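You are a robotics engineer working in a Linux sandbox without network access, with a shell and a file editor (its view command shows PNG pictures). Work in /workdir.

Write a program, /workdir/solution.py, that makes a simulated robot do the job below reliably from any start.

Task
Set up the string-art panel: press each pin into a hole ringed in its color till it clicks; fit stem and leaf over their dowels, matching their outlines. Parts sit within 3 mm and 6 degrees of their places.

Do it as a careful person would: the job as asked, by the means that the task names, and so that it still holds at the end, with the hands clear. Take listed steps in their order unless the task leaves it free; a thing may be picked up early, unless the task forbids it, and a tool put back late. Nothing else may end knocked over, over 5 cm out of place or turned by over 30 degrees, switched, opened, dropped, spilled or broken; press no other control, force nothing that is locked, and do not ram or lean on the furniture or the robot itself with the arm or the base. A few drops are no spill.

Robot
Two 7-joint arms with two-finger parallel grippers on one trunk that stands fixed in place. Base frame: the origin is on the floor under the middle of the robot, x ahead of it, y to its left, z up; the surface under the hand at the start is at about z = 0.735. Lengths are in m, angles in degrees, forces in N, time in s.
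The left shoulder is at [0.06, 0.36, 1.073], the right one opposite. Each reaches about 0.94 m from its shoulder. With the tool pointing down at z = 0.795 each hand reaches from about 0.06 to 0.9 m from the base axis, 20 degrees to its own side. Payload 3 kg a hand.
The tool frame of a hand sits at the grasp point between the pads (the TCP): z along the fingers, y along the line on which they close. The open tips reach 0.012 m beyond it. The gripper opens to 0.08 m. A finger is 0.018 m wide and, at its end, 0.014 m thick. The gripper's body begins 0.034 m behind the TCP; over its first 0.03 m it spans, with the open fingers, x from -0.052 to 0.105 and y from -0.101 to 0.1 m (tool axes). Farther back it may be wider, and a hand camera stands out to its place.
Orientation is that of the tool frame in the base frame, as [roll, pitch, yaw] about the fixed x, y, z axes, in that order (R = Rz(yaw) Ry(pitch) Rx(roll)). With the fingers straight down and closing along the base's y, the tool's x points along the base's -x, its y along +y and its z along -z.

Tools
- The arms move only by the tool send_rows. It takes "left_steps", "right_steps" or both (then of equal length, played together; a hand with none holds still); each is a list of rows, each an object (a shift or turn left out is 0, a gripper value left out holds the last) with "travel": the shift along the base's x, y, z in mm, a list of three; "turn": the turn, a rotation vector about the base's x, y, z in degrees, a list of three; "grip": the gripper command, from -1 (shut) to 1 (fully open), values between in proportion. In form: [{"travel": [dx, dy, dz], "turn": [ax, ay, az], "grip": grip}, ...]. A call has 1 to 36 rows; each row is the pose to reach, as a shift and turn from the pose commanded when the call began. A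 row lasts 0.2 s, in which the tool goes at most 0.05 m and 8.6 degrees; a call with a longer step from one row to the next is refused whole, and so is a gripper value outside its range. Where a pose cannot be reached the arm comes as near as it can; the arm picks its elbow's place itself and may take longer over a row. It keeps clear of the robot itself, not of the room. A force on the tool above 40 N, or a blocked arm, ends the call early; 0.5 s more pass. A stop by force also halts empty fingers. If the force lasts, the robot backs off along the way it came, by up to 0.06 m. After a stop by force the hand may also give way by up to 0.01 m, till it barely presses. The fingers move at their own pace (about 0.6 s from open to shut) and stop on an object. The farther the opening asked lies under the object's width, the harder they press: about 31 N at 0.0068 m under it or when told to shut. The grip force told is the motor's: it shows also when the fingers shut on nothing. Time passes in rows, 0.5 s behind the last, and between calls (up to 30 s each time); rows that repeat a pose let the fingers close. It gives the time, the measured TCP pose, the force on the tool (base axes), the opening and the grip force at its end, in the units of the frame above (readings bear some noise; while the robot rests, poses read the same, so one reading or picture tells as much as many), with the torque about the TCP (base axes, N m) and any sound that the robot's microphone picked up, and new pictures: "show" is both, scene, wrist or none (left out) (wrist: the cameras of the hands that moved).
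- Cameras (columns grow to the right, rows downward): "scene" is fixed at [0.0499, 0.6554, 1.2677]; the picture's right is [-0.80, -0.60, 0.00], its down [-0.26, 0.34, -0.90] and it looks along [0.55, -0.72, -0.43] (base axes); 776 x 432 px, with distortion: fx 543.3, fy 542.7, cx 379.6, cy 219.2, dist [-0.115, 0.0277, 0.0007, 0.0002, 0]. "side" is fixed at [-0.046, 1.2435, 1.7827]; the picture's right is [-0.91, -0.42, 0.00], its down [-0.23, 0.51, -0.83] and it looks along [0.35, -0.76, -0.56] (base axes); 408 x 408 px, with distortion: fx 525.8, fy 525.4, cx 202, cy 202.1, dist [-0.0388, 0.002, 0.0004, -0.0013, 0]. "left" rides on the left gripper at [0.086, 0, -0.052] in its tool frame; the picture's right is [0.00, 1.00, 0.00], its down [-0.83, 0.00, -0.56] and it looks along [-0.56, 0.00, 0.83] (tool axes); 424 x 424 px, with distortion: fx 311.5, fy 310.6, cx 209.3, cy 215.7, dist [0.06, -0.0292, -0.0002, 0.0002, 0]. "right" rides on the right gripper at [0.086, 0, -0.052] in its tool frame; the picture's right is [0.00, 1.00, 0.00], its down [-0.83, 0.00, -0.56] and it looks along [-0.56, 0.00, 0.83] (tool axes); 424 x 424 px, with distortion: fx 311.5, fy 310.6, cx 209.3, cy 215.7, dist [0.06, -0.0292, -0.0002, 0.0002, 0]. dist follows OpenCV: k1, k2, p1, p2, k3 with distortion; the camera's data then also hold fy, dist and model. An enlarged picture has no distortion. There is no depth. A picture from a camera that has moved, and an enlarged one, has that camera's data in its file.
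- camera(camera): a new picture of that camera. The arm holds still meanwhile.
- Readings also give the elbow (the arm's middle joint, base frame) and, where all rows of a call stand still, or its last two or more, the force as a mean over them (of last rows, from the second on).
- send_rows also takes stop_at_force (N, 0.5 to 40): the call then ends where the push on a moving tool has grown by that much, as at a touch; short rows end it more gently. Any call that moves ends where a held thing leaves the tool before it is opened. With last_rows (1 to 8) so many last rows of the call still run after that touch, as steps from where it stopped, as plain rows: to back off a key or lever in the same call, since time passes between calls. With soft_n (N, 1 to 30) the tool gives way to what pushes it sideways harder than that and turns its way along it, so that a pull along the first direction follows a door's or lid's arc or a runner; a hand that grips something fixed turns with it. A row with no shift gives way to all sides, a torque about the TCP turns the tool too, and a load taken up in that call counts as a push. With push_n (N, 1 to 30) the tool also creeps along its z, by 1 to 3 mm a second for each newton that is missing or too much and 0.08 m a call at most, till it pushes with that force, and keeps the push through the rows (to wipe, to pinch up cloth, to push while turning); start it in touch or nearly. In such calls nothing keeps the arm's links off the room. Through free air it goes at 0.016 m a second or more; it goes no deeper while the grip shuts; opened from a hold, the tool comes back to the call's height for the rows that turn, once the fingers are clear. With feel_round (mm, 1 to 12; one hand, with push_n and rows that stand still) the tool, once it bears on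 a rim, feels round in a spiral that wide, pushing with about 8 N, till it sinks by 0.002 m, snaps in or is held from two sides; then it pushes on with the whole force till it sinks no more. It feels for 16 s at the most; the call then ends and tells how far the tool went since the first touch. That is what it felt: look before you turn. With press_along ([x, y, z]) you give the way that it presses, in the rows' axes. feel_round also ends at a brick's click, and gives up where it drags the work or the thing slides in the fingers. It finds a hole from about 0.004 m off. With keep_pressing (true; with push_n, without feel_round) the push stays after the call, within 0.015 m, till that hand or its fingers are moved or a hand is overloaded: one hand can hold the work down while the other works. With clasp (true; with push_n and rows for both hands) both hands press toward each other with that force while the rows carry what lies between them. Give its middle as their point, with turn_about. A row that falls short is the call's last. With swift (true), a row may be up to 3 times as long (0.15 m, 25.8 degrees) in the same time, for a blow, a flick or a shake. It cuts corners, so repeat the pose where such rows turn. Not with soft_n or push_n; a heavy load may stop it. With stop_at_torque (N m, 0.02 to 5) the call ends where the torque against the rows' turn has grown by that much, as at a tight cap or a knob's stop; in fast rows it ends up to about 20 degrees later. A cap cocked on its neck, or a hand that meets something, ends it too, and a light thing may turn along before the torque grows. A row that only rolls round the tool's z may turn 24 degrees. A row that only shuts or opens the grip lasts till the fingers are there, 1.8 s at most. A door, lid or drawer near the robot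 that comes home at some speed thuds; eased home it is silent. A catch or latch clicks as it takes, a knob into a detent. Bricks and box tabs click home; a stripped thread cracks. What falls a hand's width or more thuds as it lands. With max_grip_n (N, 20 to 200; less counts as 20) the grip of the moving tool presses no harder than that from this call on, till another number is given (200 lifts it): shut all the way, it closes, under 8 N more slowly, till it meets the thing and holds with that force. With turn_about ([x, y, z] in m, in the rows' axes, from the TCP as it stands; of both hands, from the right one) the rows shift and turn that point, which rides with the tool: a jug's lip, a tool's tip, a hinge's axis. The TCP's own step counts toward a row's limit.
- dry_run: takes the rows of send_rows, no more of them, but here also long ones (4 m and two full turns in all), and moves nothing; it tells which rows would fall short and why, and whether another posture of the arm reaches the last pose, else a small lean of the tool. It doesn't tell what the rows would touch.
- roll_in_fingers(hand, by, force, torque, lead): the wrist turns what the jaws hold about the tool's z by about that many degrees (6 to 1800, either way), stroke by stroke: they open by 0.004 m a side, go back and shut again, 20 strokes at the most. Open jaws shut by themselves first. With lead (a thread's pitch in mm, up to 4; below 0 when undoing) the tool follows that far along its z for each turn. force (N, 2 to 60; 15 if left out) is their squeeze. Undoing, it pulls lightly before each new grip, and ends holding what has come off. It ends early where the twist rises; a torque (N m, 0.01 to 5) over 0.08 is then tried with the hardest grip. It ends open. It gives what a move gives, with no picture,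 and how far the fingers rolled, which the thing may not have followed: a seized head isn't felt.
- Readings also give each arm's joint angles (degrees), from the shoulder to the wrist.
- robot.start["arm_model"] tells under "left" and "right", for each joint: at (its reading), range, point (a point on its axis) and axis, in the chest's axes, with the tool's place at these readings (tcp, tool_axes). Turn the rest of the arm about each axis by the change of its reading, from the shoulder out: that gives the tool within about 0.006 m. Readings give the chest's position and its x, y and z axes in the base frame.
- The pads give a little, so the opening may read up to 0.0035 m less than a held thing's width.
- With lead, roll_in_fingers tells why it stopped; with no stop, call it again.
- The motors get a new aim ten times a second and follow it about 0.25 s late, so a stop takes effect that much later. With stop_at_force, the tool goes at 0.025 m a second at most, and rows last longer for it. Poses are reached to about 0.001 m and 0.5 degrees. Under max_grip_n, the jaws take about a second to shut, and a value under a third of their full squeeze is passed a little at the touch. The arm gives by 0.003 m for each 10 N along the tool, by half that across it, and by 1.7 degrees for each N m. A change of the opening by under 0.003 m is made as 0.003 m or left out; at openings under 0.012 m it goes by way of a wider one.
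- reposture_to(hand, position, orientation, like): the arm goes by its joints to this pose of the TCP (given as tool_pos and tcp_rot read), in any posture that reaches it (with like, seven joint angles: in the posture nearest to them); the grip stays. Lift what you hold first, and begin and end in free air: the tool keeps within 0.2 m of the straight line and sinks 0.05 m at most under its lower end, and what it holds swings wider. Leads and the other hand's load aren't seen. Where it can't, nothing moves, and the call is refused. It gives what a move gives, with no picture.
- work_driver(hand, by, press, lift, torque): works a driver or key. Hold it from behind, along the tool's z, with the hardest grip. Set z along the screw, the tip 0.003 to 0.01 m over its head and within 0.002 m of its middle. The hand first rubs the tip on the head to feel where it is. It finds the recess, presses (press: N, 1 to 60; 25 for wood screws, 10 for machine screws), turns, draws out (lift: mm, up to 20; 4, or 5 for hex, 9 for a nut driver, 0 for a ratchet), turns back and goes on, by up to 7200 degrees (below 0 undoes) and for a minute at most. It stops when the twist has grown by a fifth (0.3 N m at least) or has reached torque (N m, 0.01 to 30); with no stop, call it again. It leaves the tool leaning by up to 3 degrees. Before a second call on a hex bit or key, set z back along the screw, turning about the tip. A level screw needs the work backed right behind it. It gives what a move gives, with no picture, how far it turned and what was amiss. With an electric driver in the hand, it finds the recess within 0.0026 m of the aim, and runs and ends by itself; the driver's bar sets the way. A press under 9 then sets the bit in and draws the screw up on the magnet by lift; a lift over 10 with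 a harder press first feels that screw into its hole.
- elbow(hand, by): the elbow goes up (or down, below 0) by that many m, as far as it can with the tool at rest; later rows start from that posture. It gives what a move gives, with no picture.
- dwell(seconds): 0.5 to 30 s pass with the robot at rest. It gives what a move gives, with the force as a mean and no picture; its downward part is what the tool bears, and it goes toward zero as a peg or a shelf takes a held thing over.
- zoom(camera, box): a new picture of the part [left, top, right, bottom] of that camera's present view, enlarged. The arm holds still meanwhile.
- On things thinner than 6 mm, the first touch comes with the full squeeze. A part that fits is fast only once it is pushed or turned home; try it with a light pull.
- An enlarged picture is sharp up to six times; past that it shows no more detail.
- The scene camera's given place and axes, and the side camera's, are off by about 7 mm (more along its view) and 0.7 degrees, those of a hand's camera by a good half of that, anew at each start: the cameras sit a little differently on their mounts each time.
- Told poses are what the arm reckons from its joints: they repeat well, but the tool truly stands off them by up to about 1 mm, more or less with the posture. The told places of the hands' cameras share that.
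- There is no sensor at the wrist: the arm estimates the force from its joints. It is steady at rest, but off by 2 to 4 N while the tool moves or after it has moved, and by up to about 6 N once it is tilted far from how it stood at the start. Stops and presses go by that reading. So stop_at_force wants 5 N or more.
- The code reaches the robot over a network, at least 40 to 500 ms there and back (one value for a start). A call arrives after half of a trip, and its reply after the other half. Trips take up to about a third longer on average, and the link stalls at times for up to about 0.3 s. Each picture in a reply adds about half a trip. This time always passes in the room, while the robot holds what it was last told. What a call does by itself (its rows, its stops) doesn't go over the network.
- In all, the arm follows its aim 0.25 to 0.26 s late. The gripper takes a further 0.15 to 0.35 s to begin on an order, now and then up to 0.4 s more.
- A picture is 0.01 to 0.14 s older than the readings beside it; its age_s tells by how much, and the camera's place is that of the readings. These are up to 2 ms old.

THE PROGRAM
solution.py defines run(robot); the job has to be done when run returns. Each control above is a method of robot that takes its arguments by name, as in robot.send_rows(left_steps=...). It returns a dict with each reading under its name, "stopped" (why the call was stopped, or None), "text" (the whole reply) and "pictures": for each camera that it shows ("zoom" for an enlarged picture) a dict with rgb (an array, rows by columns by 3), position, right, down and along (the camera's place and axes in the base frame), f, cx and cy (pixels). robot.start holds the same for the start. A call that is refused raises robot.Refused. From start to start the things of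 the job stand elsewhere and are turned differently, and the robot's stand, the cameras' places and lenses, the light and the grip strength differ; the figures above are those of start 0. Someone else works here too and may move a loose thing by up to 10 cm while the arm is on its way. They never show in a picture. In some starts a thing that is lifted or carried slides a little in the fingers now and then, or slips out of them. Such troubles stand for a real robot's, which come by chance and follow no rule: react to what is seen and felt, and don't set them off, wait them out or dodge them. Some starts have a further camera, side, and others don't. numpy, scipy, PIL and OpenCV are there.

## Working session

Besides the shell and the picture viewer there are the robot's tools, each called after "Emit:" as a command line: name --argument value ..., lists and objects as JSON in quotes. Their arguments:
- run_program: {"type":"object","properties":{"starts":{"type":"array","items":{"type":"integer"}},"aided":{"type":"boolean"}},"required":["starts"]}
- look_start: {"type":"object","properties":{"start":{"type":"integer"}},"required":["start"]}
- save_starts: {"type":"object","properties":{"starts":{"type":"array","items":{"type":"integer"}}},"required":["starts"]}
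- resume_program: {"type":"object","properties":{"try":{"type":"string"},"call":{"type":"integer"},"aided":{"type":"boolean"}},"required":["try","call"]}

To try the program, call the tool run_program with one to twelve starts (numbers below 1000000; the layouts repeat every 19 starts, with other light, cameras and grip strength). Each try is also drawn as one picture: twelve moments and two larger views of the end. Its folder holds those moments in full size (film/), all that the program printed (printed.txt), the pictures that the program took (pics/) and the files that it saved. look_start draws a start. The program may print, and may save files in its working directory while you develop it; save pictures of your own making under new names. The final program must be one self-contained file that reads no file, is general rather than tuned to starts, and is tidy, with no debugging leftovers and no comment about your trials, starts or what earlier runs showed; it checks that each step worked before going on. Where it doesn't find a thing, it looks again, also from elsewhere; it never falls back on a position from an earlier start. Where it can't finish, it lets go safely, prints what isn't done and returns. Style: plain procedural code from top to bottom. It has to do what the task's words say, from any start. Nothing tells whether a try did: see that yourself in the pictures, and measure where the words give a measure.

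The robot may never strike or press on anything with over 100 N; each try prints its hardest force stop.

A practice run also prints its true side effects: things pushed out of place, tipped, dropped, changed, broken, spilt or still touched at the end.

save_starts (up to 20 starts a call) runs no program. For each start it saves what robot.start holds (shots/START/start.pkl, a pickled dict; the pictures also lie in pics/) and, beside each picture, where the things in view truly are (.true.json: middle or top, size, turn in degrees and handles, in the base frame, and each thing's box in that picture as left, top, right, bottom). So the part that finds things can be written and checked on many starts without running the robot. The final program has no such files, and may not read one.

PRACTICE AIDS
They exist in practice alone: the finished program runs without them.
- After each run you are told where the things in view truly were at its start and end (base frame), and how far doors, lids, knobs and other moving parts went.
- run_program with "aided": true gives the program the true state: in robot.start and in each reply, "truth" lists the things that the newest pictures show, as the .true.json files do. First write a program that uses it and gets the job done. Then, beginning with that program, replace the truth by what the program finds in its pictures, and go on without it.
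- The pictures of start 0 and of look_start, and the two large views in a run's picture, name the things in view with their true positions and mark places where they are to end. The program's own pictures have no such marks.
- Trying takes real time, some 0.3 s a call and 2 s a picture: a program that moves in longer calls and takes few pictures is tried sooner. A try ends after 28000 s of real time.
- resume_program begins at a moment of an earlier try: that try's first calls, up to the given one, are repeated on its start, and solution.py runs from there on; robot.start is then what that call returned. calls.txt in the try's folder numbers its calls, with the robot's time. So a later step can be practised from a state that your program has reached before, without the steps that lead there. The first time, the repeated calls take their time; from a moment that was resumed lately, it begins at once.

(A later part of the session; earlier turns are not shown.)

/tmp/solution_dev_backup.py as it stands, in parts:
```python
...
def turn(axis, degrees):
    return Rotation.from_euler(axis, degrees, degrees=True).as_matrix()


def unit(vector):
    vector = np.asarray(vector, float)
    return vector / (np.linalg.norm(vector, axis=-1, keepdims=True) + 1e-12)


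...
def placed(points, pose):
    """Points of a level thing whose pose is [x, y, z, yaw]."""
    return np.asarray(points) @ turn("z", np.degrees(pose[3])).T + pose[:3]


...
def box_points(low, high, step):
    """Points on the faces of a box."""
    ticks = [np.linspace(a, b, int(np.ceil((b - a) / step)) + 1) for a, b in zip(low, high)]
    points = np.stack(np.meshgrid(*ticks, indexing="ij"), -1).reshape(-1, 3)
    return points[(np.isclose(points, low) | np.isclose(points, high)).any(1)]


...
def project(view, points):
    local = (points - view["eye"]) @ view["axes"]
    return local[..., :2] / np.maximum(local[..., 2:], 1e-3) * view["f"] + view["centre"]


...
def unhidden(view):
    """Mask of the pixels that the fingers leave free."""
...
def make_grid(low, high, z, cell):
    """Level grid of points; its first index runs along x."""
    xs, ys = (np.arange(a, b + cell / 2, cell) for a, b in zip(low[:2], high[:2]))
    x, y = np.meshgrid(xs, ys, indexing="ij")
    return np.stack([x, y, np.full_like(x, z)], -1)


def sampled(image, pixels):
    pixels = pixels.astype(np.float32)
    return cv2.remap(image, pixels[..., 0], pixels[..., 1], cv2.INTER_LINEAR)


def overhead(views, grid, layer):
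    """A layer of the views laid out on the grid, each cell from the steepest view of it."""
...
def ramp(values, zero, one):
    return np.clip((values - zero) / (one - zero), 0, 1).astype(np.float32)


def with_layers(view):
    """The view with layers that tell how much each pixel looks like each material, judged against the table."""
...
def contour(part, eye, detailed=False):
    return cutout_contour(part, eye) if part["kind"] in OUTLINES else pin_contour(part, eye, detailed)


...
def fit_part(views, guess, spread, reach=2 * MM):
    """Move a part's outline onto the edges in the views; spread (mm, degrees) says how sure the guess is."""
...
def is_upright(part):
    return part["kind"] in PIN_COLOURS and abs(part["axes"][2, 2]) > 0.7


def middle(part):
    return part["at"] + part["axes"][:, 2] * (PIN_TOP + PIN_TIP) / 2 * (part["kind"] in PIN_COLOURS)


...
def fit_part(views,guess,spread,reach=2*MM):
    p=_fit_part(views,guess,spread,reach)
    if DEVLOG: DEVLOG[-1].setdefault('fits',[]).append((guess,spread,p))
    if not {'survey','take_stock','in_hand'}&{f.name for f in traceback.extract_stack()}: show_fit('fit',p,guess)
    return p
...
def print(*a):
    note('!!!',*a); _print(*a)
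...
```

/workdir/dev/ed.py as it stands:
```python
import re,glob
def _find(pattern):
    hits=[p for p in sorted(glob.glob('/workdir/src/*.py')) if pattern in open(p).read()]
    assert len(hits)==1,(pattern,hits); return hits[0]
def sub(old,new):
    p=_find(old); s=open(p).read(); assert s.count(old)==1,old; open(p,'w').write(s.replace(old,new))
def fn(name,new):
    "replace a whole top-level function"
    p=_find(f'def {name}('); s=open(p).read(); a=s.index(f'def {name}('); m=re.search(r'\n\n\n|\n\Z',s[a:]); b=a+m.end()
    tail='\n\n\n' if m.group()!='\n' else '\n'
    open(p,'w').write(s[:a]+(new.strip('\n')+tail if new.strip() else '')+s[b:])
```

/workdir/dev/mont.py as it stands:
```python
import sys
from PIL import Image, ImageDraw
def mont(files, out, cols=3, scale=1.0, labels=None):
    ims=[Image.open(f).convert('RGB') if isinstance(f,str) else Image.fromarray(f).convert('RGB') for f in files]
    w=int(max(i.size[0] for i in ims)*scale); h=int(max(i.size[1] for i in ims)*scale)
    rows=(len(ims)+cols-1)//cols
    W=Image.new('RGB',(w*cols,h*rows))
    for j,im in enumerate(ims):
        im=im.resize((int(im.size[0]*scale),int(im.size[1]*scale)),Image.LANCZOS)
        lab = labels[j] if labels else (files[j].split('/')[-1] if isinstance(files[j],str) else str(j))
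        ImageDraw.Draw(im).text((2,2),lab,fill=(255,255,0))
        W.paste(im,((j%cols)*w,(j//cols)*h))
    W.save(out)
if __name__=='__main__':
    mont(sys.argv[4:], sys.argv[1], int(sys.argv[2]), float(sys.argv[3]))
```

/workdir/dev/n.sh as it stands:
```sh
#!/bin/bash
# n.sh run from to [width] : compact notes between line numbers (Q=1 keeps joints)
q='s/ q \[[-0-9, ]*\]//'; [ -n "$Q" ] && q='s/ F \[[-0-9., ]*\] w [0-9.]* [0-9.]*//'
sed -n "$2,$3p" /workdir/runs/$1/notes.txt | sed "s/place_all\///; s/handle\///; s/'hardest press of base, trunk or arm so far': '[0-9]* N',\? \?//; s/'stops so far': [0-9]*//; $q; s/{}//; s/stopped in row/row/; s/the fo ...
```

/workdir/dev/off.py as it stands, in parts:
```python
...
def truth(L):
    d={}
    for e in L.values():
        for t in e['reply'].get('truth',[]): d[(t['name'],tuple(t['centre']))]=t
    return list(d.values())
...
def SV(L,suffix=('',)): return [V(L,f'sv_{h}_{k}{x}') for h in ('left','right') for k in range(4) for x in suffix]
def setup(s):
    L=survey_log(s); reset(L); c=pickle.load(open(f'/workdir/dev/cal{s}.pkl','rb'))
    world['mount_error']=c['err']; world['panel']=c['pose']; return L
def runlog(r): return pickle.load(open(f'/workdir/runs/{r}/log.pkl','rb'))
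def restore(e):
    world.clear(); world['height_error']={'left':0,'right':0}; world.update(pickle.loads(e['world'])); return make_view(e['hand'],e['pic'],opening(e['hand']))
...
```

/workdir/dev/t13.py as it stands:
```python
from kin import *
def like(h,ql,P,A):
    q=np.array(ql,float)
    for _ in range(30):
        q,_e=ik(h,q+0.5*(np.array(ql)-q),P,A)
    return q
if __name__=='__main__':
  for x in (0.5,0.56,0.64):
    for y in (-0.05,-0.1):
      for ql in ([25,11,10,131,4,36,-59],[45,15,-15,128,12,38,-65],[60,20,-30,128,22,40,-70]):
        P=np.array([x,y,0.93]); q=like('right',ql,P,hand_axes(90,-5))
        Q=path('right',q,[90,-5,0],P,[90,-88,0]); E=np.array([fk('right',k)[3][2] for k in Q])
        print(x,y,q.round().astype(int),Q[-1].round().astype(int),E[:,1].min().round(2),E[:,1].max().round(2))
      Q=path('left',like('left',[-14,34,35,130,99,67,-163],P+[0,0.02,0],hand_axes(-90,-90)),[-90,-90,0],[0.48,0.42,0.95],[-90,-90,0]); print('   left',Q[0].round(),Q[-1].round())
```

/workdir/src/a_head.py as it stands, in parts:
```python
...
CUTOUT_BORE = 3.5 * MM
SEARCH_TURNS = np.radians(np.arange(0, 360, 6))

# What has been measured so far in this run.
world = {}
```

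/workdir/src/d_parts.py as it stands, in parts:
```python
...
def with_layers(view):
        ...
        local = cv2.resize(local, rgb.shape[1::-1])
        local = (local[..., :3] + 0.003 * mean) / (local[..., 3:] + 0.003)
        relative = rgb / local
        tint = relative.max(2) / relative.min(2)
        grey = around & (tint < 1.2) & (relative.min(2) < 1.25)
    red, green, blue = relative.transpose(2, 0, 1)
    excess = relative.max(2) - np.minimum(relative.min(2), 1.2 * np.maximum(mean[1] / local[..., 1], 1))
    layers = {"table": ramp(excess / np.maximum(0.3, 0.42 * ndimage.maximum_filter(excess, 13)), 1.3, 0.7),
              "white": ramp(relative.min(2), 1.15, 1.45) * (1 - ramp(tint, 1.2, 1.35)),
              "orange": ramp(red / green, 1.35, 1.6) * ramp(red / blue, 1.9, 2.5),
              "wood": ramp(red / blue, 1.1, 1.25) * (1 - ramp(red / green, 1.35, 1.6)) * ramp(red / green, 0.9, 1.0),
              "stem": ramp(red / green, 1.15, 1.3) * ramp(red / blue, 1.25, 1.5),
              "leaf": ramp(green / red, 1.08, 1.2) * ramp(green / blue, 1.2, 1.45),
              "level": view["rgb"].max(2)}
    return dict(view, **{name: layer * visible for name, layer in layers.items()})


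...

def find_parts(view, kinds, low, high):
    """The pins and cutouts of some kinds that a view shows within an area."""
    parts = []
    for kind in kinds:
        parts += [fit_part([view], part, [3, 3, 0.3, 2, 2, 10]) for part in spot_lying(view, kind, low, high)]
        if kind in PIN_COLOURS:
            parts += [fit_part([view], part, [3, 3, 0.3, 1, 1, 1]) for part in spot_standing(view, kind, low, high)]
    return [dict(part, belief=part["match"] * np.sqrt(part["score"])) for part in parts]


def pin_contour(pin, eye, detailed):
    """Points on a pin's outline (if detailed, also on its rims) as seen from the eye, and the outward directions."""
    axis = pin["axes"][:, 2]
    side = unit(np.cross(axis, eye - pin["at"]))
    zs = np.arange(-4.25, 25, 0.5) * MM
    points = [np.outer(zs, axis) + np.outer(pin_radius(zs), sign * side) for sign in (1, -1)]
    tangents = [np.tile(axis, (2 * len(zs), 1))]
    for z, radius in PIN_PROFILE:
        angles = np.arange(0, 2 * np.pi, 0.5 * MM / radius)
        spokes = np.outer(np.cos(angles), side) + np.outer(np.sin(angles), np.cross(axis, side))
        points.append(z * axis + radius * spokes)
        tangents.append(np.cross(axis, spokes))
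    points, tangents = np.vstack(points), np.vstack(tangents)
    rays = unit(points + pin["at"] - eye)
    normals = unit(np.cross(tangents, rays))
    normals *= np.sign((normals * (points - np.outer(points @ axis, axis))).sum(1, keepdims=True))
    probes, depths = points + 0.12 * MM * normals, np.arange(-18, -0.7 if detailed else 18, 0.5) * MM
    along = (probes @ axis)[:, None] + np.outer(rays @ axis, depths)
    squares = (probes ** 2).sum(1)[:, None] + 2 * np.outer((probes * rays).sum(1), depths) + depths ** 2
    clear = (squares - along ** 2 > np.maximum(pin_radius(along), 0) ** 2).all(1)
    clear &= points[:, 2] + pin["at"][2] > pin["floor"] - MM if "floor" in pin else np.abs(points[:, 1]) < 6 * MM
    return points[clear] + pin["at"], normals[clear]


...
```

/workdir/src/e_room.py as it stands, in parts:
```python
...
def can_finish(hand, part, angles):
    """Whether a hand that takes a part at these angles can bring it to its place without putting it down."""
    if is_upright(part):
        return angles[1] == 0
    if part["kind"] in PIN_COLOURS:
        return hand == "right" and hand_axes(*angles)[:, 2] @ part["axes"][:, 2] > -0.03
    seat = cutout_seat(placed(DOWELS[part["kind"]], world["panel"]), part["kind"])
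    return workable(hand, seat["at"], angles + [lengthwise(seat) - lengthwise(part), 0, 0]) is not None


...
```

View /tmp/a.png

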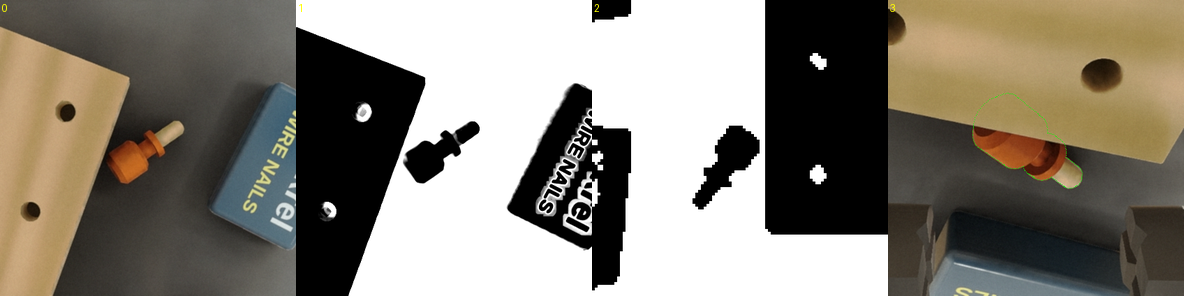

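```bash
cd /workdir && Q=1 dev/n.sh 011_start26 293 300 150;  Q=1 dev/n.sh 011_start26 996 998 150; Q=1 dev/n.sh 011_start19 499 501 150; cat dev/fake.py dev/fk.sh; cat dev/kin.py
```

```text
   fit white [344.5 -250.7 742.5] ax [-0.001 0.988 -0.157] d [0.4 1.1 -0.0] m 0.94 s 1.00
   fit white [344.5 -250.7 742.5] ax [-0.001 0.988 -0.157] d [0.4 0.1 -0.0] m 0.94 s 1.00
   fit white [344.5 -250.7 742.5] ax [-0.001 0.988 -0.157] d [-0.6 0.1 -0.0] m 0.94 s 1.00
   fit white [344.5 -250.7 742.5] ax [-0.001 0.988 -0.157] d [-0.6 -0.9 -0.0] m 0.94 s 1.00
255 516.3 pick/make_way/park/travel R 10 [0.4402 -0.3222 0.9803] [63.5 10.3 -0.1] q [52 -24 -43 150 -29 58 -34] {'row 7 (right hand): the arm was bloc
!!! Setback: the right hand fell short (row 7 (right hand): the arm was blocked (forearm on something outside)
256 519.5 inspect/hover/travel R 7 [0.5173 -0.2124 0.8988] [40.2 23.9 -0.2] q [58 19 -38 123 4 64 -24] {'the right forearm leant on something up to 15
257 521.4 inspect/hover/tuck_elbow reposture_to right None [31.5 15.5 -11.2 123.5 -5.6 64.0 -16.7]
   fit leaf [529.5 -155.2 768.2] ax [0.395 -0.911 -0.117] d [1.5 0.3 3.2] m 0.78 s 0.00
779 1558.6 make_way/park/travel/rise R 2 [0.5277 -0.156 0.8252] [-65.7 0.4 -0.0] q [49 21 -23 135 20 27 75] 
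780 1564.1 make_way/park/travel R 20 [0.4724 -0.3956 1.0278] [71.9 0.3 -0.2] q [32 -25 -36 146 -18 56 -63] {'row 20 (right hand): the arm was blocked 
429 814.7 recover/put_down/grip R 2 [0.4599 -0.2405 0.7577] [35.2 44.8 -0.0] q [39 38 -18 118 1 69 -15] 
430 816.2 recover/put_down/rise R 4 [0.4593 -0.2409 0.825] [35.2 44.8 -0.0] q [40 29 -19 120 -2 75 -15] 
431 820.0 inspect/hover/make_way/park/travel R 13 [0.4698 -0.4062 1.034] [79.3 1.0 -0.2] q [34 -26 -39 146 -20 58 -70] {'row 13 (right hand): the arm 
# kinematic dry run of the whole job with a fake robot: elbow excursions and joint limits
from kin import *
import off
from t13 import like
class Fake:
    Refused=RuntimeError
    def __init__(s,st):
        s.q={h:np.array(st[h+'_joint angles']) for h in SIDE}; s.cmd={h:fk(h,s.q[h])[:2] for h in SIDE}; s.w={h:0.08 for h in SIDE}; s.f={h:0 for h in SIDE}
        s.start=dict(s.reply(),pictures=st['pictures']); s.worst={}; s.calls=0; s.rows=0; s.tucks=0
    def reply(s):
        r={'stopped':None,'heard':'snap'}
        for h in SIDE:
            p,a=fk(h,s.q[h])[:2]; r.update({h+'_tool_pos':p.tolist(),h+'_tcp_rot':Rotation.from_matrix(a).as_euler('xyz',degrees=True).tolist(),h+'_width':s.w[h],h+'_gripper_force':s.f[h],h+'_joint angles':s.q[h].tolist(),h+'_wrist_force':[0,0,0]})
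        return r
    def rec(s,k,v):
        if k not in s.worst or v<s.worst[k][0]:
            import traceback; s.worst[k]=(round(float(v),3),'/'.join([f.name for f in traceback.extract_stack()][1:-4]),s.q['left' if k[0]=='l' else 'right'].round().astype(int).tolist())
    def send_rows(s,**kw):
        s.calls+=1
        for h in SIDE:
            p0,a0=s.cmd[h]
            for r in kw.get(h+'_steps',[]):
                s.rows+=1
                s.cmd[h]=(p0+np.array(r.get('travel',[0,0,0]))*MM,Rotation.from_rotvec(r.get('turn',[0,0,0]),degrees=True).as_matrix()@a0)
                q0=s.q[h]; s.q[h],e=ik(h,s.q[h],*s.cmd[h],lam=1e-4); pts=fk(h,s.q[h])[3]; lo,hi=np.array(AM[h]['range']).T
                if h=='right': s.rec('r wall',min(pts[2:,1])-0.08-world['wall'])
                s.rec(h[0]+' limit',np.minimum(s.q[h]-lo,hi-s.q[h]).min()); s.rec(h[0]+' jump',-np.abs(s.q[h]-q0).max()); s.rec(h[0]+' in',(pts[2:4,1]*SIDE[h]).min())
                if 'grip' in r:
                    w=(r['grip']+1)*0.04; s.w[h]=max(w,0.013); s.f[h]=30*(w<0.01)
        return s.reply()
    def reposture_to(s,hand,position,orientation,like):
        import t13; s.tucks+=1; s.cmd[hand]=(np.array(position),turn('xyz',orientation)); s.q[hand]=t13.like(hand,like,*s.cmd[hand]); return s.reply()
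import warnings; warnings.simplefilter('ignore')
real={k:getattr(off,k) for k in dir(off)}
for lay in [int(a) for a in sys.argv[1:]] or range(19):
    for k,v in real.items(): setattr(off,k,v)
    L=setup(lay); keep=dict(world); st=pickle.load(open(f'/workdir/shots/{lay}/start.pkl','rb')); R=Fake(st); begin(R)
    world.update(panel=keep['panel'],mount_error=keep['mount_error']); world['nearest']=world['panel'][0]-PANEL_HALF
    cache=f'/tmp/stock{lay}.pkl'
    if not os.path.exists(cache):
        vs=SV(L); track_panel(*vs); take_stock(vs); pickle.dump({k:world[k] for k in ('bare','parts','leaflet_feet','wall','nearest','ring_colours')},open(cache,'wb'))
    world.update(pickle.load(open(cache,'rb')))
    off.look=lambda *a:None; off.with_layers=lambda v:v; off.track_panel=lambda *a:True; off.in_hand=lambda r,h,g:g
    off.fit_part=lambda v,g,*a:dict(g,match=1); off.solve_mount=lambda v,p:(np.zeros(6),p); off.find_dowel=lambda v,g:g
    off.find_ring=lambda v,g,s:{'at':g,'colour':world['carried']['kind']}
    off.inspect=lambda r,h,p:hover(r,h,middle(p),0.24,-40*SIDE[h])
    survey(R)
    for h in SIDE: calibrate(R,h)
    for kinds in (PIN_COLOURS,['stem'],['leaf']):
        while set(kinds)&set(wanted()):
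            part,hand=next_part(kinds)
            if part is None: break
            try: handle(R,part,hand)
            except Setback as e: print('  setback',e,R.q); recover(R)
            if world['parts'] and world['parts'][-1]['belief']==5: print('  moved',part['kind'],part['at'].round(3),world['parts'][-1]['at'].round(3))
    print(lay,wanted(),'calls',R.calls,'rows',R.rows,'tucks',R.tucks,{k:v[0] for k,v in R.worst.items()})
    for k,v in R.worst.items():
        if v[0]<{'wall':0.04,'limit':8,'jump':-25,'in':0.08}[k[2:]]: print('    ',k,v)
export OMP_NUM_THREADS=1 OPENBLAS_NUM_THREADS=1; (python3 fake.py 0 1 2 3 4 5 6 7 8 9 > /tmp/f1.txt 2>&1 &  python3 fake.py 10 11 12 13 14 15 16 17 18 > /tmp/f2.txt 2>&1; wait); cat /tmp/f1.txt /tmp/f2.txt | cut -c1-250
from off import *
AM=pickle.load(open('/workdir/shots/0/start.pkl','rb'))['arm_model']
CH=np.array([0,0,1.073])
def rot(a,t):
    K=np.array([[0,-a[2],a[1]],[a[2],0,-a[0]],[-a[1],a[0],0]]); return np.eye(3)+np.sin(t)*K+(1-np.cos(t))*K@K
def fk(h,q):
    m=AM[h]; R=np.eye(3); t=np.zeros(3); ax=[]; pt=[]
    for i in range(7):
        a=unit(m['axis'][i]); p=np.array(m['point'][i]); ax.append(R@a); pt.append(R@p+t)
        r=rot(a,np.radians(q[i]-m['at'][i])); t=t+R@(p-r@p); R=R@r
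    P=R@np.array(m['tcp'])+t; A=R@np.array(m['tool_axes']).T
    J=np.array([np.r_[np.cross(a,P-p),a] for a,p in zip(ax,pt)]).T
    return P+CH,A,J,np.array(pt)+CH
def ik(h,q,P,A,lam=1e-3):
    q=np.array(q,float); lo,hi=np.array(AM[h]['range']).T
    for _ in range(40):
        p,a,J,_2=fk(h,q); e=np.r_[P-p,Rotation.from_matrix(A@a.T).as_rotvec()]
        if np.abs(e).max()<2e-5: break
        dq=J.T@np.linalg.solve(J@J.T+lam*np.eye(6),e); q=np.clip(q+np.degrees(dq),lo,hi)
    return q,np.abs(e).max()
def path(h,q,a0,P,a1):
    p0=fk(h,q)[0]; a0,a1,P=map(np.array,(a0,a1,P)); n=int(max(np.linalg.norm(P-p0)/0.03,np.abs(a1-a0).sum()/8))+1; Q=[]
    for s in np.arange(1,n+1)/n:
        q,e=ik(h,q,p0+(P-p0)*s,hand_axes(*(a0+(a1-a0)*s))); Q.append(q)
    return np.array(Q)
if __name__=='__main__':
    import re,ast
    prev=None
    for l in open('/workdir/runs/010_start13/notes.txt'):
        if ' R ' not in l: continue
        b=[ast.literal_eval(x) for x in re.findall(r'\[[-0-9., ]*\]',l)[:4]]
        if prev and np.abs(np.array(b[3])-prev[3]).max()>15:
            q=path('right',prev[3],prev[1],b[0],b[1])[-1]
            print(l.split()[0],l.split()[2][-25:],b[3],(q-b[3]).round().astype(int).tolist(),'elbow',fk('right',b[3])[3][2:4].round(2).tolist(), 'BLOCK' if 'blocked' in l else '')
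        prev=b
        if int(l.split()[0])>210: break
```

```bash
cd /workdir && Q=1 dev/n.sh 011_start19 444 452 170; Q=1 dev/n.sh 011_start29 831 837 170; dev/n.sh 011_start26 88 100 170
```

```text
381 729.5 ins/over_the_panel/hover/travel R 8 [0.5924 -0.0381 0.9607] [60.2 24.2 -0.0] q [44 33 -13 86 -4 83 -26] 
382 ins/over_the_panel/look zoom right [0 0 424 424]
383 732.1 ins/travel R 7 [0.5894 -0.1116 0.8255] [49.9 0.2 -0.7] q [37 29 -11 119 11 34 -32] 
384 733.2 ins/travel R 2 [0.5899 -0.1119 0.8104] [49.9 0.1 -0.8] q [36 31 -11 119 12 32 -33] 
385 734.3 ins/travel R 2 [0.59 -0.111 0.8103] [49.8 0.0 -0.6] q [36 31 -11 118 11 32 -33] 
386 735.5 ins/travel R 2 [0.5898 -0.1109 0.81] [50.3 -0.0 -0.7] q [36 31 -10 119 11 32 -33] 
!!! Setback: the right hand fell short (None)
387 736.6 recover/rise R 2 [0.5878 -0.1123 0.817] [50.4 0.5 -0.9] q [36 30 -11 119 11 33 -33] 
388 737.7 recover/rise R 2 [0.59 -0.1111 0.8258] [50.3 0.5 -0.9] q [36 29 -11 119 10 34 -32] 
674 ins/in_hand/in_hand/look zoom right [126 240 276 390]
   held orange [-0.2 0.1 3.5] ax [-0.002 0.004 1.0] d [-0.5 0.1 -0.5] m 0.88 s 0.00
675 1105.6 ins R 2 [0.6416 -0.2155 0.7991] [50.2 -0.5 0.5] q [27 34 -12 116 13 31 -45] 
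676 1106.6 ins R 2 [0.6405 -0.2155 0.7902] [49.6 -0.2 0.6] q [27 35 -12 116 13 30 -44] 
677 1107.6 ins R 2 [0.64 -0.2157 0.7902] [50.0 -0.4 0.4] q [26 35 -12 116 14 30 -45] 
!!! Setback: the right hand fell short (None)
678 1108.8 recover/rise R 3 [0.6319 -0.2178 0.8054] [50.1 1.0 -0.5] q [27 32 -13 117 12 33 -44] 
   fit white [473.7 -238.6 742.5] ax [-0.023 -0.987 -0.159] d [0.4 -0.5 -0.0] m 1.00 s 1.00
   fit white [473.7 -238.6 742.5] ax [-0.023 -0.987 -0.16] d [-0.6 0.5 -0.0] m 1.00 s 1.00
   fit white [473.7 -238.6 742.5] ax [-0.023 -0.987 -0.159] d [-0.6 -0.5 -0.0] m 1.00 s 1.00
82 167.2 pick/grip R 2 [0.5171 -0.2122 0.9002] [40.2 23.7 0.0] F [0.3 -0.6 -0.7] w 0.0261 0.1 
83 170.3 pick/travel R 11 [0.4735 -0.2392 0.8263] [88.5 0.3 -0.3] F [2.7 1.8 0.2] w 0.0261 0.0 
84 171.7 pick/travel R 3 [0.4736 -0.2387 0.7786] [88.5 0.3 -0.3] F [1.3 0.5 0.4] w 0.0261 0.0 
85 pick/look zoom right [121 142 309 330]
   fit white [473.7 -238.6 742.5] ax [-0.023 -0.987 -0.159] d [-0.0 0.0 0.0] m 0.00 s 1.00
!!! Setback: the white part has gone from under the hand
86 173.9 recover/rise R 3 [0.4737 -0.2387 0.8251] [88.5 0.3 -0.3] F [2.3 -0.2 -0.7] w 0.0261 0.0 
87 178.5 inspect/hover/travel R 11 [0.3618 0.0008 0.8989] [39.9 24.3 -0.1] F [0.4 0.3 0.6] w 0.0261 0.0 
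88 179.8 inspect/hover/tuck_elbow reposture_to right None [56.2 14.6 -7.6 124.3 6.2 65.3 4.7]
89 inspect/look zoom right [134 73 292 231]
```

```bash
cd /workdir && grep -oh "; the commanded pose[^\"']*" runs/011*/notes.txt | sed 's/[0-9.]\+/N/g' | sort | uniq -c; grep -oh "'[a-z ]*': " runs/011*/notes.txt | sort | uniq -c; cd dev; python3 - <<'EOF'
from off import *
L=runlog('011_start26')
e=L[30]; restore(e); print(world['reply']['text'][:900]); print(list(e['pic'].keys()))
EOF
```

```text
     98 ; the commanded pose is now the measured one
     38 ; the commanded pose is now the measured one)
    194 ; the commanded pose now lies on the row
     27 'heard': 
    135 'stopped': 
   2419 'stops so far': 
     12 'the right tool went since the first touch': 
clock: 225.7
left_tool_pos: [0.4599, 0.3999, 0.9802]
left_tcp_rot: [-120.9, 89.8, 149.2]
left_wrist_force: [-1.0, 4.0, -3.3]
left_torque: [-0.1, 0.1, 0.22]
left_width: 0.0238
left_gripper_force: 0.1
left_joint angles: [-3.3, 20.5, -32.0, 131.6, 64.2, 114.5, -157.9]
left_elbow: [0.2332, 0.4142, 1.3451]
right_tool_pos: [0.4732, -0.1518, 0.8074]
right_tcp_rot: [-179.6, 0.1, -130.0]
right_wrist_force: [1.0, 1.5, 0.4]
right_torque: [0.01, 0.18, -0.06]
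right_width: 0.0129
right_gripper_force: 35.1
right_joint angles: [37.1, 17.3, -9.0, 144.0, 7.2, 18.8, -28.2]
right_elbow: [0.2049, -0.2671, 1.3501]
right joints allow a turn about the tool's z of: [190.0, -230.0]
chest position: [0.0, 0.0, 1.0731]
chest axes: [[1.0, 0.0, 0.0], [0.0, 1.0, 0.0], [0.0, 0.0, 1.0]]
['position', 'right', 'down', 'along', 'f', 'cx', 'cy', 'age_s', 'rgb']
```

```bash
cd /workdir && grep -h "now lies on the row" runs/011_start26/notes.txt | head -1 | sed 's/.*stopped/stopped/' | cut -c1-400; grep -h "now the measured one" runs/011*/notes.txt | sed "s/.*'stopped': //; s/[0-9.]\+/N/g" | cut -c1-200 | sort | uniq -c; grep -h "first touch" runs/011*/notes.txt | sed "s/ q \[[-0-9, ]*\]//; s/'hardest.*N',//; s/place_all.handle.//" | cut -c1-260 | head -12
```

```text
stopped in row 7 (right hand)': "the force on the tool changed by as much as was asked; the commanded pose now lies on the row's line, as far along as the tool got"}
      1 !!! Setback: the fingers met something beside the orange part (stopped in row N (right hand): the force on the tool passed its limit at N N (the readings are from after the stop); the commanded pose i
      2 !!! Setback: the fingers met something beside the white part (stopped in row N (right hand): the force on the tool passed its limit at N N (the readings are from after the stop); the commanded pose is
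      4 !!! Setback: the right hand fell short (stopped in row N (right hand): the arm was blocked (forearm on something outside); the commanded pose is now the measured one)
     26 !!! Setback: the right hand fell short (stopped in row N (right hand): the force on the tool passed its limit at N N (the readings are from after the stop); the commanded pose is now the measured one)
      5 !!! Setback: the right hand fell short (stopped in row N (right hand): the held thing left the tool; the commanded pose is now the measured one)
      1 'stopped in row N (right hand): it sank and bears again, or is held from two sides; the commanded pose is now the measured one', 'the right tool went since the first touch': [-N, -N, -N], 'stops so fa
      1 'stopped in row N (right hand): it sank and bears again, or is held from two sides; the commanded pose is now the measured one', 'the right tool went since the first touch': [-N, N, -N], 'stops so far
      5 'stopped in row N (right hand): the arm was blocked (forearm on something outside); the commanded pose is now the measured one', 'the right forearm leant on something, up to N N': '', 'stops so far': 
      1 'stopped in row N (right hand): the arm was blocked; the commanded pose is now the measured one', 'the right forearm leant on something, up to N N': '', 'stops so far': 'N, the hardest at N N', 'stopp
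      4 'stopped in row N (right hand): the force on the tool passed its limit at N N (the readings are from after the stop); the commanded pose is now the measured one', 'heard': 'snap', 'stops so far': 'N, 
     30 'stopped in row N (right hand): the force on the tool passed its limit at N N (the readings are from after the stop); the commanded pose is now the measured one', 'stops so far': 'N, the hardest at N 
      1 'stopped in row N (right hand): the held thing left the tool; the commanded pose is now the measured one', 'heard': 'thud', 'stopped in row N (right hand)': 'the held thing left the tool; the commande
      2 'stopped in row N (right hand): the held thing left the tool; the commanded pose is now the measured one', 'heard': 'thud', 'stops so far': 'N, the hardest at N N', 'stopped in row N (right hand)': 't
      1 'stopped in row N (right hand): the held thing left the tool; the commanded pose is now the measured one', 'stopped in row N (right hand)': 'the held thing left the tool; the commanded pose is now the
      3 'stopped in row N (right hand): the held thing left the tool; the commanded pose is now the measured one', 'stops so far': 'N, the hardest at N N', 'stopped in row N (right hand)': 'the held thing lef
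243 469.2 insert_pin/lower_in R 4 [0.5941, -0.0648, 0.7761] [49.4, -0.1, 0.9] F [1.5, -5.0, 9.0] w 0.0129 32.7 {'the right tool went since the first touch': [0.001, 0.0007, -0.0093]}
754 1478.5 fit_cutout/lower_in R 4 [0.6313, -0.0935, 0.7787] [-179.2, -0.8, 0.5] F [3.6, 1.4, 7.0] w 0.0182 33.0 {'the right tool went since the first touch': [0.0012, -0.0062, -0.0034], 'stops so far': '3, the hardest at 40 N'}
766 1515.7 fit_cutout/lower_in R 4 [0.6293, -0.0858, 0.7796] [-179.1, 2.4, -0.9] F [-3.6, -0.6, 8.1] w 0.0182 33.3 {'the right tool went since the first touch': [0.0001, 0.0008, -0.0003], 'stops so far': '3, the hardest at 40 N'}
778 1552.9 fit_cutout/lower_in R 4 [0.6263, -0.0852, 0.7798] [-178.2, 3.9, -1.1] F [2.2, 1.5, 8.3] w 0.0182 33.1 {'the right tool went since the first touch': [-0.0021, 0.0017, -0.0003], 'stops so far': '3, the hardest at 40 N'}
790 1589.7 fit_cutout/lower_in R 4 [0.6259, -0.0843, 0.7796] [-179.4, 3.9, -0.9] F [1.1, 0.3, 9.4] w 0.0182 33.0 {'the right tool went since the first touch': [-0.0015, 0.0016, -0.0003], 'stops so far': '3, the hardest at 40 N'}
817 1640.6 fit_cutout/lower_in R 4 [0.6241, -0.0856, 0.7664] [0.5, -1.1, 0.7] F [-0.1, -0.3, 1.4] w 0.0182 33.3 {'stopped': 'stopped in row 4 (right hand): it sank and bears again, or is held from two sides; the commanded pose is now the measured one', 'the ri
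294 615.6 insert_pin/lower_in R 4 [0.5361, -0.1073, 0.7781] [51.0, -3.4, 0.5] F [1.0, 1.2, 9.7] w 0.0136 37.9 {'the right tool went since the first touch': [0.0001, -0.0035, -0.0028], 'stops so far': '3, the hardest at 52 N'}
851 1793.1 insert_pin/lower_in R 4 [0.46, -0.013, 0.7737] [49.1, -0.1, 0.1] F [4.3, 0.7, 6.9] w 0.013 37.9 {'the right tool went since the first touch': [-0.0013, -0.0025, -0.0055], 'stops so far': '11, the hardest at 63 N'}
1171 2463.8 fit_cutout/lower_in R 4 [0.5845, -0.1284, 0.7649] [-68.9, 0.4, -0.0] F [-2.4, -0.7, 9.3] w 0.0267 37.7 {'the right tool went since the first touch': [-0.0016, 0.0032, -0.0005], 'stops so far': '18, the hardest at 67 N'}
116 248.9 insert_pin/lower_in R 4 [0.4702, -0.1528, 0.7746] [50.1, 0.1, 0.3] F [0.3, -2.8, 9.6] w 0.0129 35.6 {'the right tool went since the first touch': [-0.0023, -0.0001, -0.0054]}
392 795.9 insert_pin/lower_in R 4 [0.4016, -0.0391, 0.7741] [49.0, -0.4, 0.7] F [2.4, 1.7, 7.3] w 0.0129 35.1 {'the right tool went since the first touch': [0.0011, -0.0022, -0.0051], 'stops so far': '2, the hardest at 42 N'}
194 329.1 insert_pin/lower_in R 4 [0.6705, -0.2021, 0.7744] [49.9, 0.2, 0.3] F [-0.4, 1.7, 2.1] w 0.0132 32.5 {'stopped': 'stopped in row 4 (right hand): it sank and bears again, or is held from two sides; the commanded pose is now the measured one', 'the righ
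```

```bash
cd /workdir/dev && python3 - <<'EOF'
from ed import *
sub('''def find_parts(view, kinds, low, high):''','''def resting_poses(kind, at):
    """The ways in which a part may lie at a point, each with points of it and the layer that shows them."""
    if kind in OUTLINES:
        poses = [turn("z", yaw) for yaw in np.degrees(SEARCH_TURNS)]
        marks = {kind: np.array([[0, 5, 0], [0, -5, 0], [18, 2, 0], [-18, 0, 0]]) * MM}
    else:
        poses = [turn("z", yaw) @ turn("y", 90 + PIN_DROOP) for yaw in np.degrees(SEARCH_TURNS)] + [np.eye(3)]
        marks = {"orange" if kind == "orange" else "plain": box_points([-3, -3, -3], [3, 3, 3], 9) * MM,
                 "wood": np.array([[0, 0, 19], [0, 0, 24]]) * MM}
    for axes in poses:
        yield ({"kind": kind, "at": at, "axes": axes, "floor": world["table"], "stray": True},
               {layer: at + points @ axes.T for layer, points in marks.items()})


def spot_stray(view, kind, centre):
    """The likeliest place, going by its edges, for a dropped part within a small tile, whatever it lies on."""
    at = np.append(centre[:2], world["table"] + PANEL_THICK)
    margin, size = 40, round(STRAY_TILE / MM) + 1
    grid = make_grid(at - STRAY_TILE / 2 - margin * MM, at + STRAY_TILE / 2 + margin * MM, at[2], MM)
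    pixels = project(view, grid)
    rgb = sampled(cv2.GaussianBlur(view["rgb"], (0, 0), 0.5 * np.linalg.norm(pixels[70, 70] - pixels[70, 71])), pixels)
    edges = ((np.gradient(rgb, axis=0) + 1j * np.gradient(rgb, axis=1)) ** 2).sum(2)
    edges /= np.abs(edges) + 5 ** 2
    layers = {name: sampled(view[name], pixels) for name in (kind, "plain", "wood")}

    def flat(points):
        rays = points - view["eye"]
        return (view["eye"] + rays * (at[2] - view["eye"][2]) / rays[:, 2:] - at)[:, :2] / MM

    def under(layer, points):
        cells = np.clip(np.round(flat(points)).astype(int) + margin, 0, 2 * margin)
        return np.lib.stride_tricks.sliding_window_view(layer, (size, size))[cells[:, 0], cells[:, 1]]

    candidates = []
    for part, marks in resting_poses(kind, at):
        points, normals = (array[::3] for array in contour(part, view["eye"]))
        outward = unit(flat(points + normals * MM) - flat(points)) @ [1, -1j]
        score = np.tensordot(outward ** 2, under(edges, points), 1).real / len(points)
        for name, spots in marks.items():
            score *= np.sqrt(under(layers[name], spots).mean(0))
        i, j = np.unravel_index(score.argmax(), score.shape)
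        candidates.append(dict(part, at=grid[margin + i, margin + j], score=score[i, j]))
    return max(candidates, key=lambda part: part["score"])


def find_parts(view, kinds, low, high):''')
sub('''              "white": ramp(relative.min(2), 1.15, 1.45) * (1 - ramp(tint, 1.2, 1.35)),''','''              "plain": ramp(tint, 1.35, 1.2),
              "white": ramp(tint, 1.35, 1.2) * ramp(relative.min(2), 1.15, 1.45),''')
sub('''SEARCH_TURNS = np.radians(np.arange(0, 360, 6))
''','''SEARCH_TURNS = np.radians(np.arange(0, 360, 6))
STRAY_TILE = 0.06
''')
EOF
cat > t20.py <<'EOF'
# stray detector scores on true pins
from off import *
r=sys.argv[1]; L=runlog(r); res={}
for e in L:
    if not ('inspect' in e['who'] or 'over_the' in e['who'] or 'survey' in e['who']) or e['n']<50: continue
    v=restore(e); vl=None
    for t in e['truth']:
        p=np.array(t['centre'])
        if t['name']!='string pin' or not 0.745<p[2]<0.77 or (t['foot_top_z'][1]>0.772): continue
        key=tuple(p.round(2)[:2].tolist())+(p[2].item(),)
        u=project(v,p); k=v['f']/np.linalg.norm(v['eye']-p); steep=unit(v['eye']-p)[2]
        if u.min()<0.02*k or u.max()>424-0.02*k or not ndimage.minimum_filter(unhidden(v),31)[int(u[1]),int(u[0])] or steep<0.8: continue
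        if any(np.linalg.norm(x[0]-v['eye'])<0.02 for x in res.get(key,[])) or len(res.get(key,[]))>4: continue
        vl=vl or with_layers(v); t0=time.time()
        c=max((spot_stray(vl,kind,p+[0.01,0.01,0]) for kind in PIN_COLOURS),key=lambda c:c['score']); dt=time.time()-t0
        f=fit_part([vl],c,[3,3,10,10,10,10])
        d=np.linalg.norm(project(v,middle(f))-u)/k*1000
        res.setdefault(key,[]).append((v['eye'],'%s %.2f m%.2f d%.0f'%(c['kind'][0],c['score'],f['match'],d)))
for k,v in res.items(): print(r,k,[x[1] for x in v])
print(dt)
EOF
export OMP_NUM_THREADS=1 OPENBLAS_NUM_THREADS=1; (python3 t20.py 011_start19; python3 t20.py 011_start20) & (python3 t20.py 011_start26;  python3 t20.py 011_start29); wait
```

```text
011_start26 (0.5, -0.14, 0.759) ['w 0.51 m0.79 d1', 'w 0.48 m0.72 d2']
0.22733044624328613
011_start29 (0.53, -0.02, 0.751) ['w 0.82 m1.00 d1', 'w 0.65 m0.96 d1', 'w 0.67 m0.88 d2', 'w 0.72 m1.00 d1', 'w 0.79 m1.00 d1']
011_start29 (0.74, -0.08, 0.759) ['o 0.75 m0.90 d1', 'o 0.68 m0.91 d1', 'o 0.40 m0.84 d1', 'o 0.38 m0.81 d1']
011_start29 (0.66, -0.01, 0.75) ['w 0.51 m0.79 d11']
0.24445462226867676
011_start19 (0.59, -0.05, 0.759) ['w 0.61 m0.91 d12', 'w 0.65 m0.85 d1']
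011_start19 (0.59, -0.07, 0.76) ['w 0.48 m0.80 d20', 'w 0.67 m0.85 d22']
011_start19 (0.59, -0.06, 0.76) ['w 0.44 m0.76 d19']
011_start19 (0.61, -0.08, 0.76) ['w 0.49 m0.86 d1', 'w 0.46 m0.80 d1', 'w 0.40 m0.66 d2', 'w 0.54 m0.84 d1', 'w 0.48 m0.67 d3']
011_start19 (0.59, -0.04, 0.76) ['w 0.61 m0.93 d1', 'w 0.65 m0.77 d19', 'w 0.67 m0.87 d1', 'w 0.47 m0.76 d1', 'w 0.63 m0.87 d1']
011_start19 (0.61, -0.08, 0.759) ['w 0.50 m0.89 d1']
011_start19 (0.61, -0.07, 0.76) ['w 0.54 m0.84 d33']
011_start19 (0.61, -0.07, 0.759) ['w 0.50 m0.87 d34']
011_start19 (0.6, -0.07, 0.76) ['w 0.53 m0.82 d1']
011_start19 (0.6, -0.07, 0.759) ['w 0.60 m0.83 d15']
0.22936749458312988
011_start20 (0.5, -0.07, 0.76) ['w 0.79 m0.87 d37']
011_start20 (0.51, -0.07, 0.76) ['w 0.80 m0.98 d36', 'w 0.64 m0.95 d2', 'w 0.75 m1.00 d1', 'w 0.71 m1.00 d1', 'w 0.57 m0.97 d2']
011_start20 (0.51, -0.06, 0.76) ['w 0.83 m0.98 d36']
0.2063906192779541
```

```bash
cd /workdir/dev && python3 - <<'EOF'
from ed import *
sub('''        i, j = np.unravel_index(score.argmax(), score.shape)
        candidates.append(dict(part, at=grid[margin + i, margin + j], score=score[i, j]))
''','''        if is_upright(part):
            score *= np.linalg.norm(tile[..., None, :] - placed(HOLES, world["panel"]), axis=-1).min(-1) > 12 * MM
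        candidates.append(dict(part, at=tile.reshape(-1, 3)[score.argmax()], score=score.max()))
''')
sub('''    pixels = project(view, grid)
    rgb = sampled(cv2.GaussianBlur(view["rgb"], (0, 0), 0.5''','''    pixels, tile = project(view, grid), grid[margin:-margin, margin:-margin]
    rgb = sampled(cv2.GaussianBlur(view["rgb"], (0, 0), 0.5''')
sub('''def pin_contour(pin, eye, detailed):''','''def find_strays(views, kinds, low, high):
    """The dropped parts of some kinds that the views show within an area. Their heights are only guessed."""
    tiles = make_grid(low + STRAY_TILE / 2, high - STRAY_TILE / 2, world["table"] + PANEL_THICK, STRAY_TILE)
    numbered = [dict(view, number=np.full(view["table"].shape, k, np.float32)) for k, view in enumerate(views)]
    numbers, seen = overhead(numbered, tiles, "number")
    parts = []
    for (centre, number), kind in itertools.product(zip(tiles[seen], numbers[seen]), kinds):
        view = views[round(number)]
        part = spot_stray(view, kind, centre)
        if part["score"] > 0.25:
            part = fit_part([view], part, [3, 3, 5, 10, 10, 10])
            parts.append(dict(part, belief=part["match"] * np.sqrt(part["score"])))
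    return parts


def pin_contour(pin, eye, detailed):''')
EOF
cat > t21.py <<'EOF'
# stray detector over whole surveys: true and false candidates
from off import *
for s in map(int,sys.argv[1:]):
    L=setup(s); world['nearest']=world['panel'][0]-0.2; T=truth(L); vs=[with_layers(v) for v in SV(L)]; t0=time.time()
    P=find_strays(vs,['white','orange','stem','leaf'],np.array([world['panel'][0]-0.24,-0.42]),np.array([world['panel'][0]+0.24,0.3]))
    good={};bad=[]
    for p in P:
        name='string pin' if p['kind'] in PIN_COLOURS else p['kind']+' cutout'
        d,t=min(((np.linalg.norm(middle(p)[:2]-t['centre'][:2]),tuple(t['centre'])) for t in T if t['name']==name))
        if d<0.012: good[t]=max(good.get(t,(0,)),(p['belief'],p['kind'][0]+'^'*is_upright(p)))
        else: bad.append((p['belief'],'%s%s %.2f(s%.2f) d%.0f'%(p['kind'][0],'^'*is_upright(p),p['belief'],p['score'],d*1000)))
    print(s,'%.0fs'%(time.time()-t0),len(good),' '.join('%s%.2f'%(k,b) for b,k in sorted(good.values())[:5]),'| BAD',[b[1] for b in sorted(bad)[::-1][:5]])
EOF
export OMP_NUM_THREADS=1 OPENBLAS_NUM_THREADS=1; python3 t21.py 0 1 2 3 & python3 t21.py 7 10 12 15; wait
```

```text
Traceback (most recent call last):
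  File "/workdir/dev/t21.py", line 11, in <module>
    else: bad.append((p['belief'],'%s%s %.2f(s%.2f) d%.0f'%(p['kind'][0],'^'*is_upright(p),p['belief'],p['score'],d*1000)))
                                                                         ~~~^~~~~~~~~~~~~~
TypeError: can't multiply sequence by non-int of type 'numpy.bool'
Traceback (most recent call last):
  File "/workdir/dev/t21.py", line 11, in <module>
    else: bad.append((p['belief'],'%s%s %.2f(s%.2f) d%.0f'%(p['kind'][0],'^'*is_upright(p),p['belief'],p['score'],d*1000)))
                                                                         ~~~^~~~~~~~~~~~~~
TypeError: can't multiply sequence by non-int of type 'numpy.bool'
```

```bash
cd /workdir/dev && sed -i "s/'^'\*is_upright(p)/'^'*int(is_upright(p))/g" t21.py; export OMP_NUM_THREADS=1 OPENBLAS_NUM_THREADS=1; timeout 560 python3 t21.py 0 1 2 & timeout 560 python3 t21.py 7 10 12; wait
```

```text
0 64s 12 o^0.59 w0.71 w0.72 o^0.72 w0.73 | BAD ['w^ 0.56(s0.50) d153', 'w^ 0.51(s0.41) d88', 'w^ 0.48(s0.38) d82', 'w^ 0.47(s0.37) d143', 'w^ 0.44(s0.29) d88']
1 66s 12 o^0.50 o0.64 o0.68 o0.72 o^0.74 | BAD ['w^ 0.61(s0.38) d23', 'w^ 0.49(s0.37) d69', 'w^ 0.47(s0.43) d112', 'o^ 0.46(s0.27) d217', 'w 0.44(s0.33) d375']
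2 68s 11 w0.71 w0.71 w0.73 o0.75 o0.75 | BAD ['w^ 0.58(s0.49) d76', 'w^ 0.53(s0.50) d79', 'w^ 0.49(s0.31) d91', 'w^ 0.48(s0.40) d103', 'w^ 0.46(s0.35) d94']
7 66s 11 o0.69 o0.72 o0.73 o0.74 w0.76 | BAD ['o^ 0.61(s0.46) d13', 'w^ 0.54(s0.51) d72', 'w^ 0.52(s0.52) d98', 'w^ 0.52(s0.36) d89', 'w^ 0.46(s0.27) d12']
10 67s 12 w0.55 w0.66 o0.72 o0.75 o0.75 | BAD ['w^ 0.53(s0.40) d85', 'w^ 0.45(s0.31) d173', 'w^ 0.44(s0.37) d94', 'w 0.40(s0.30) d118', 'w 0.40(s0.37) d103']
12 68s 12 w^0.52 o^0.63 w0.68 o0.69 o0.74 | BAD ['w^ 0.59(s0.38) d141', 'w^ 0.45(s0.45) d123', 'w^ 0.44(s0.28) d149', 'w 0.43(s0.38) d159', 'w 0.39(s0.32) d198']
```

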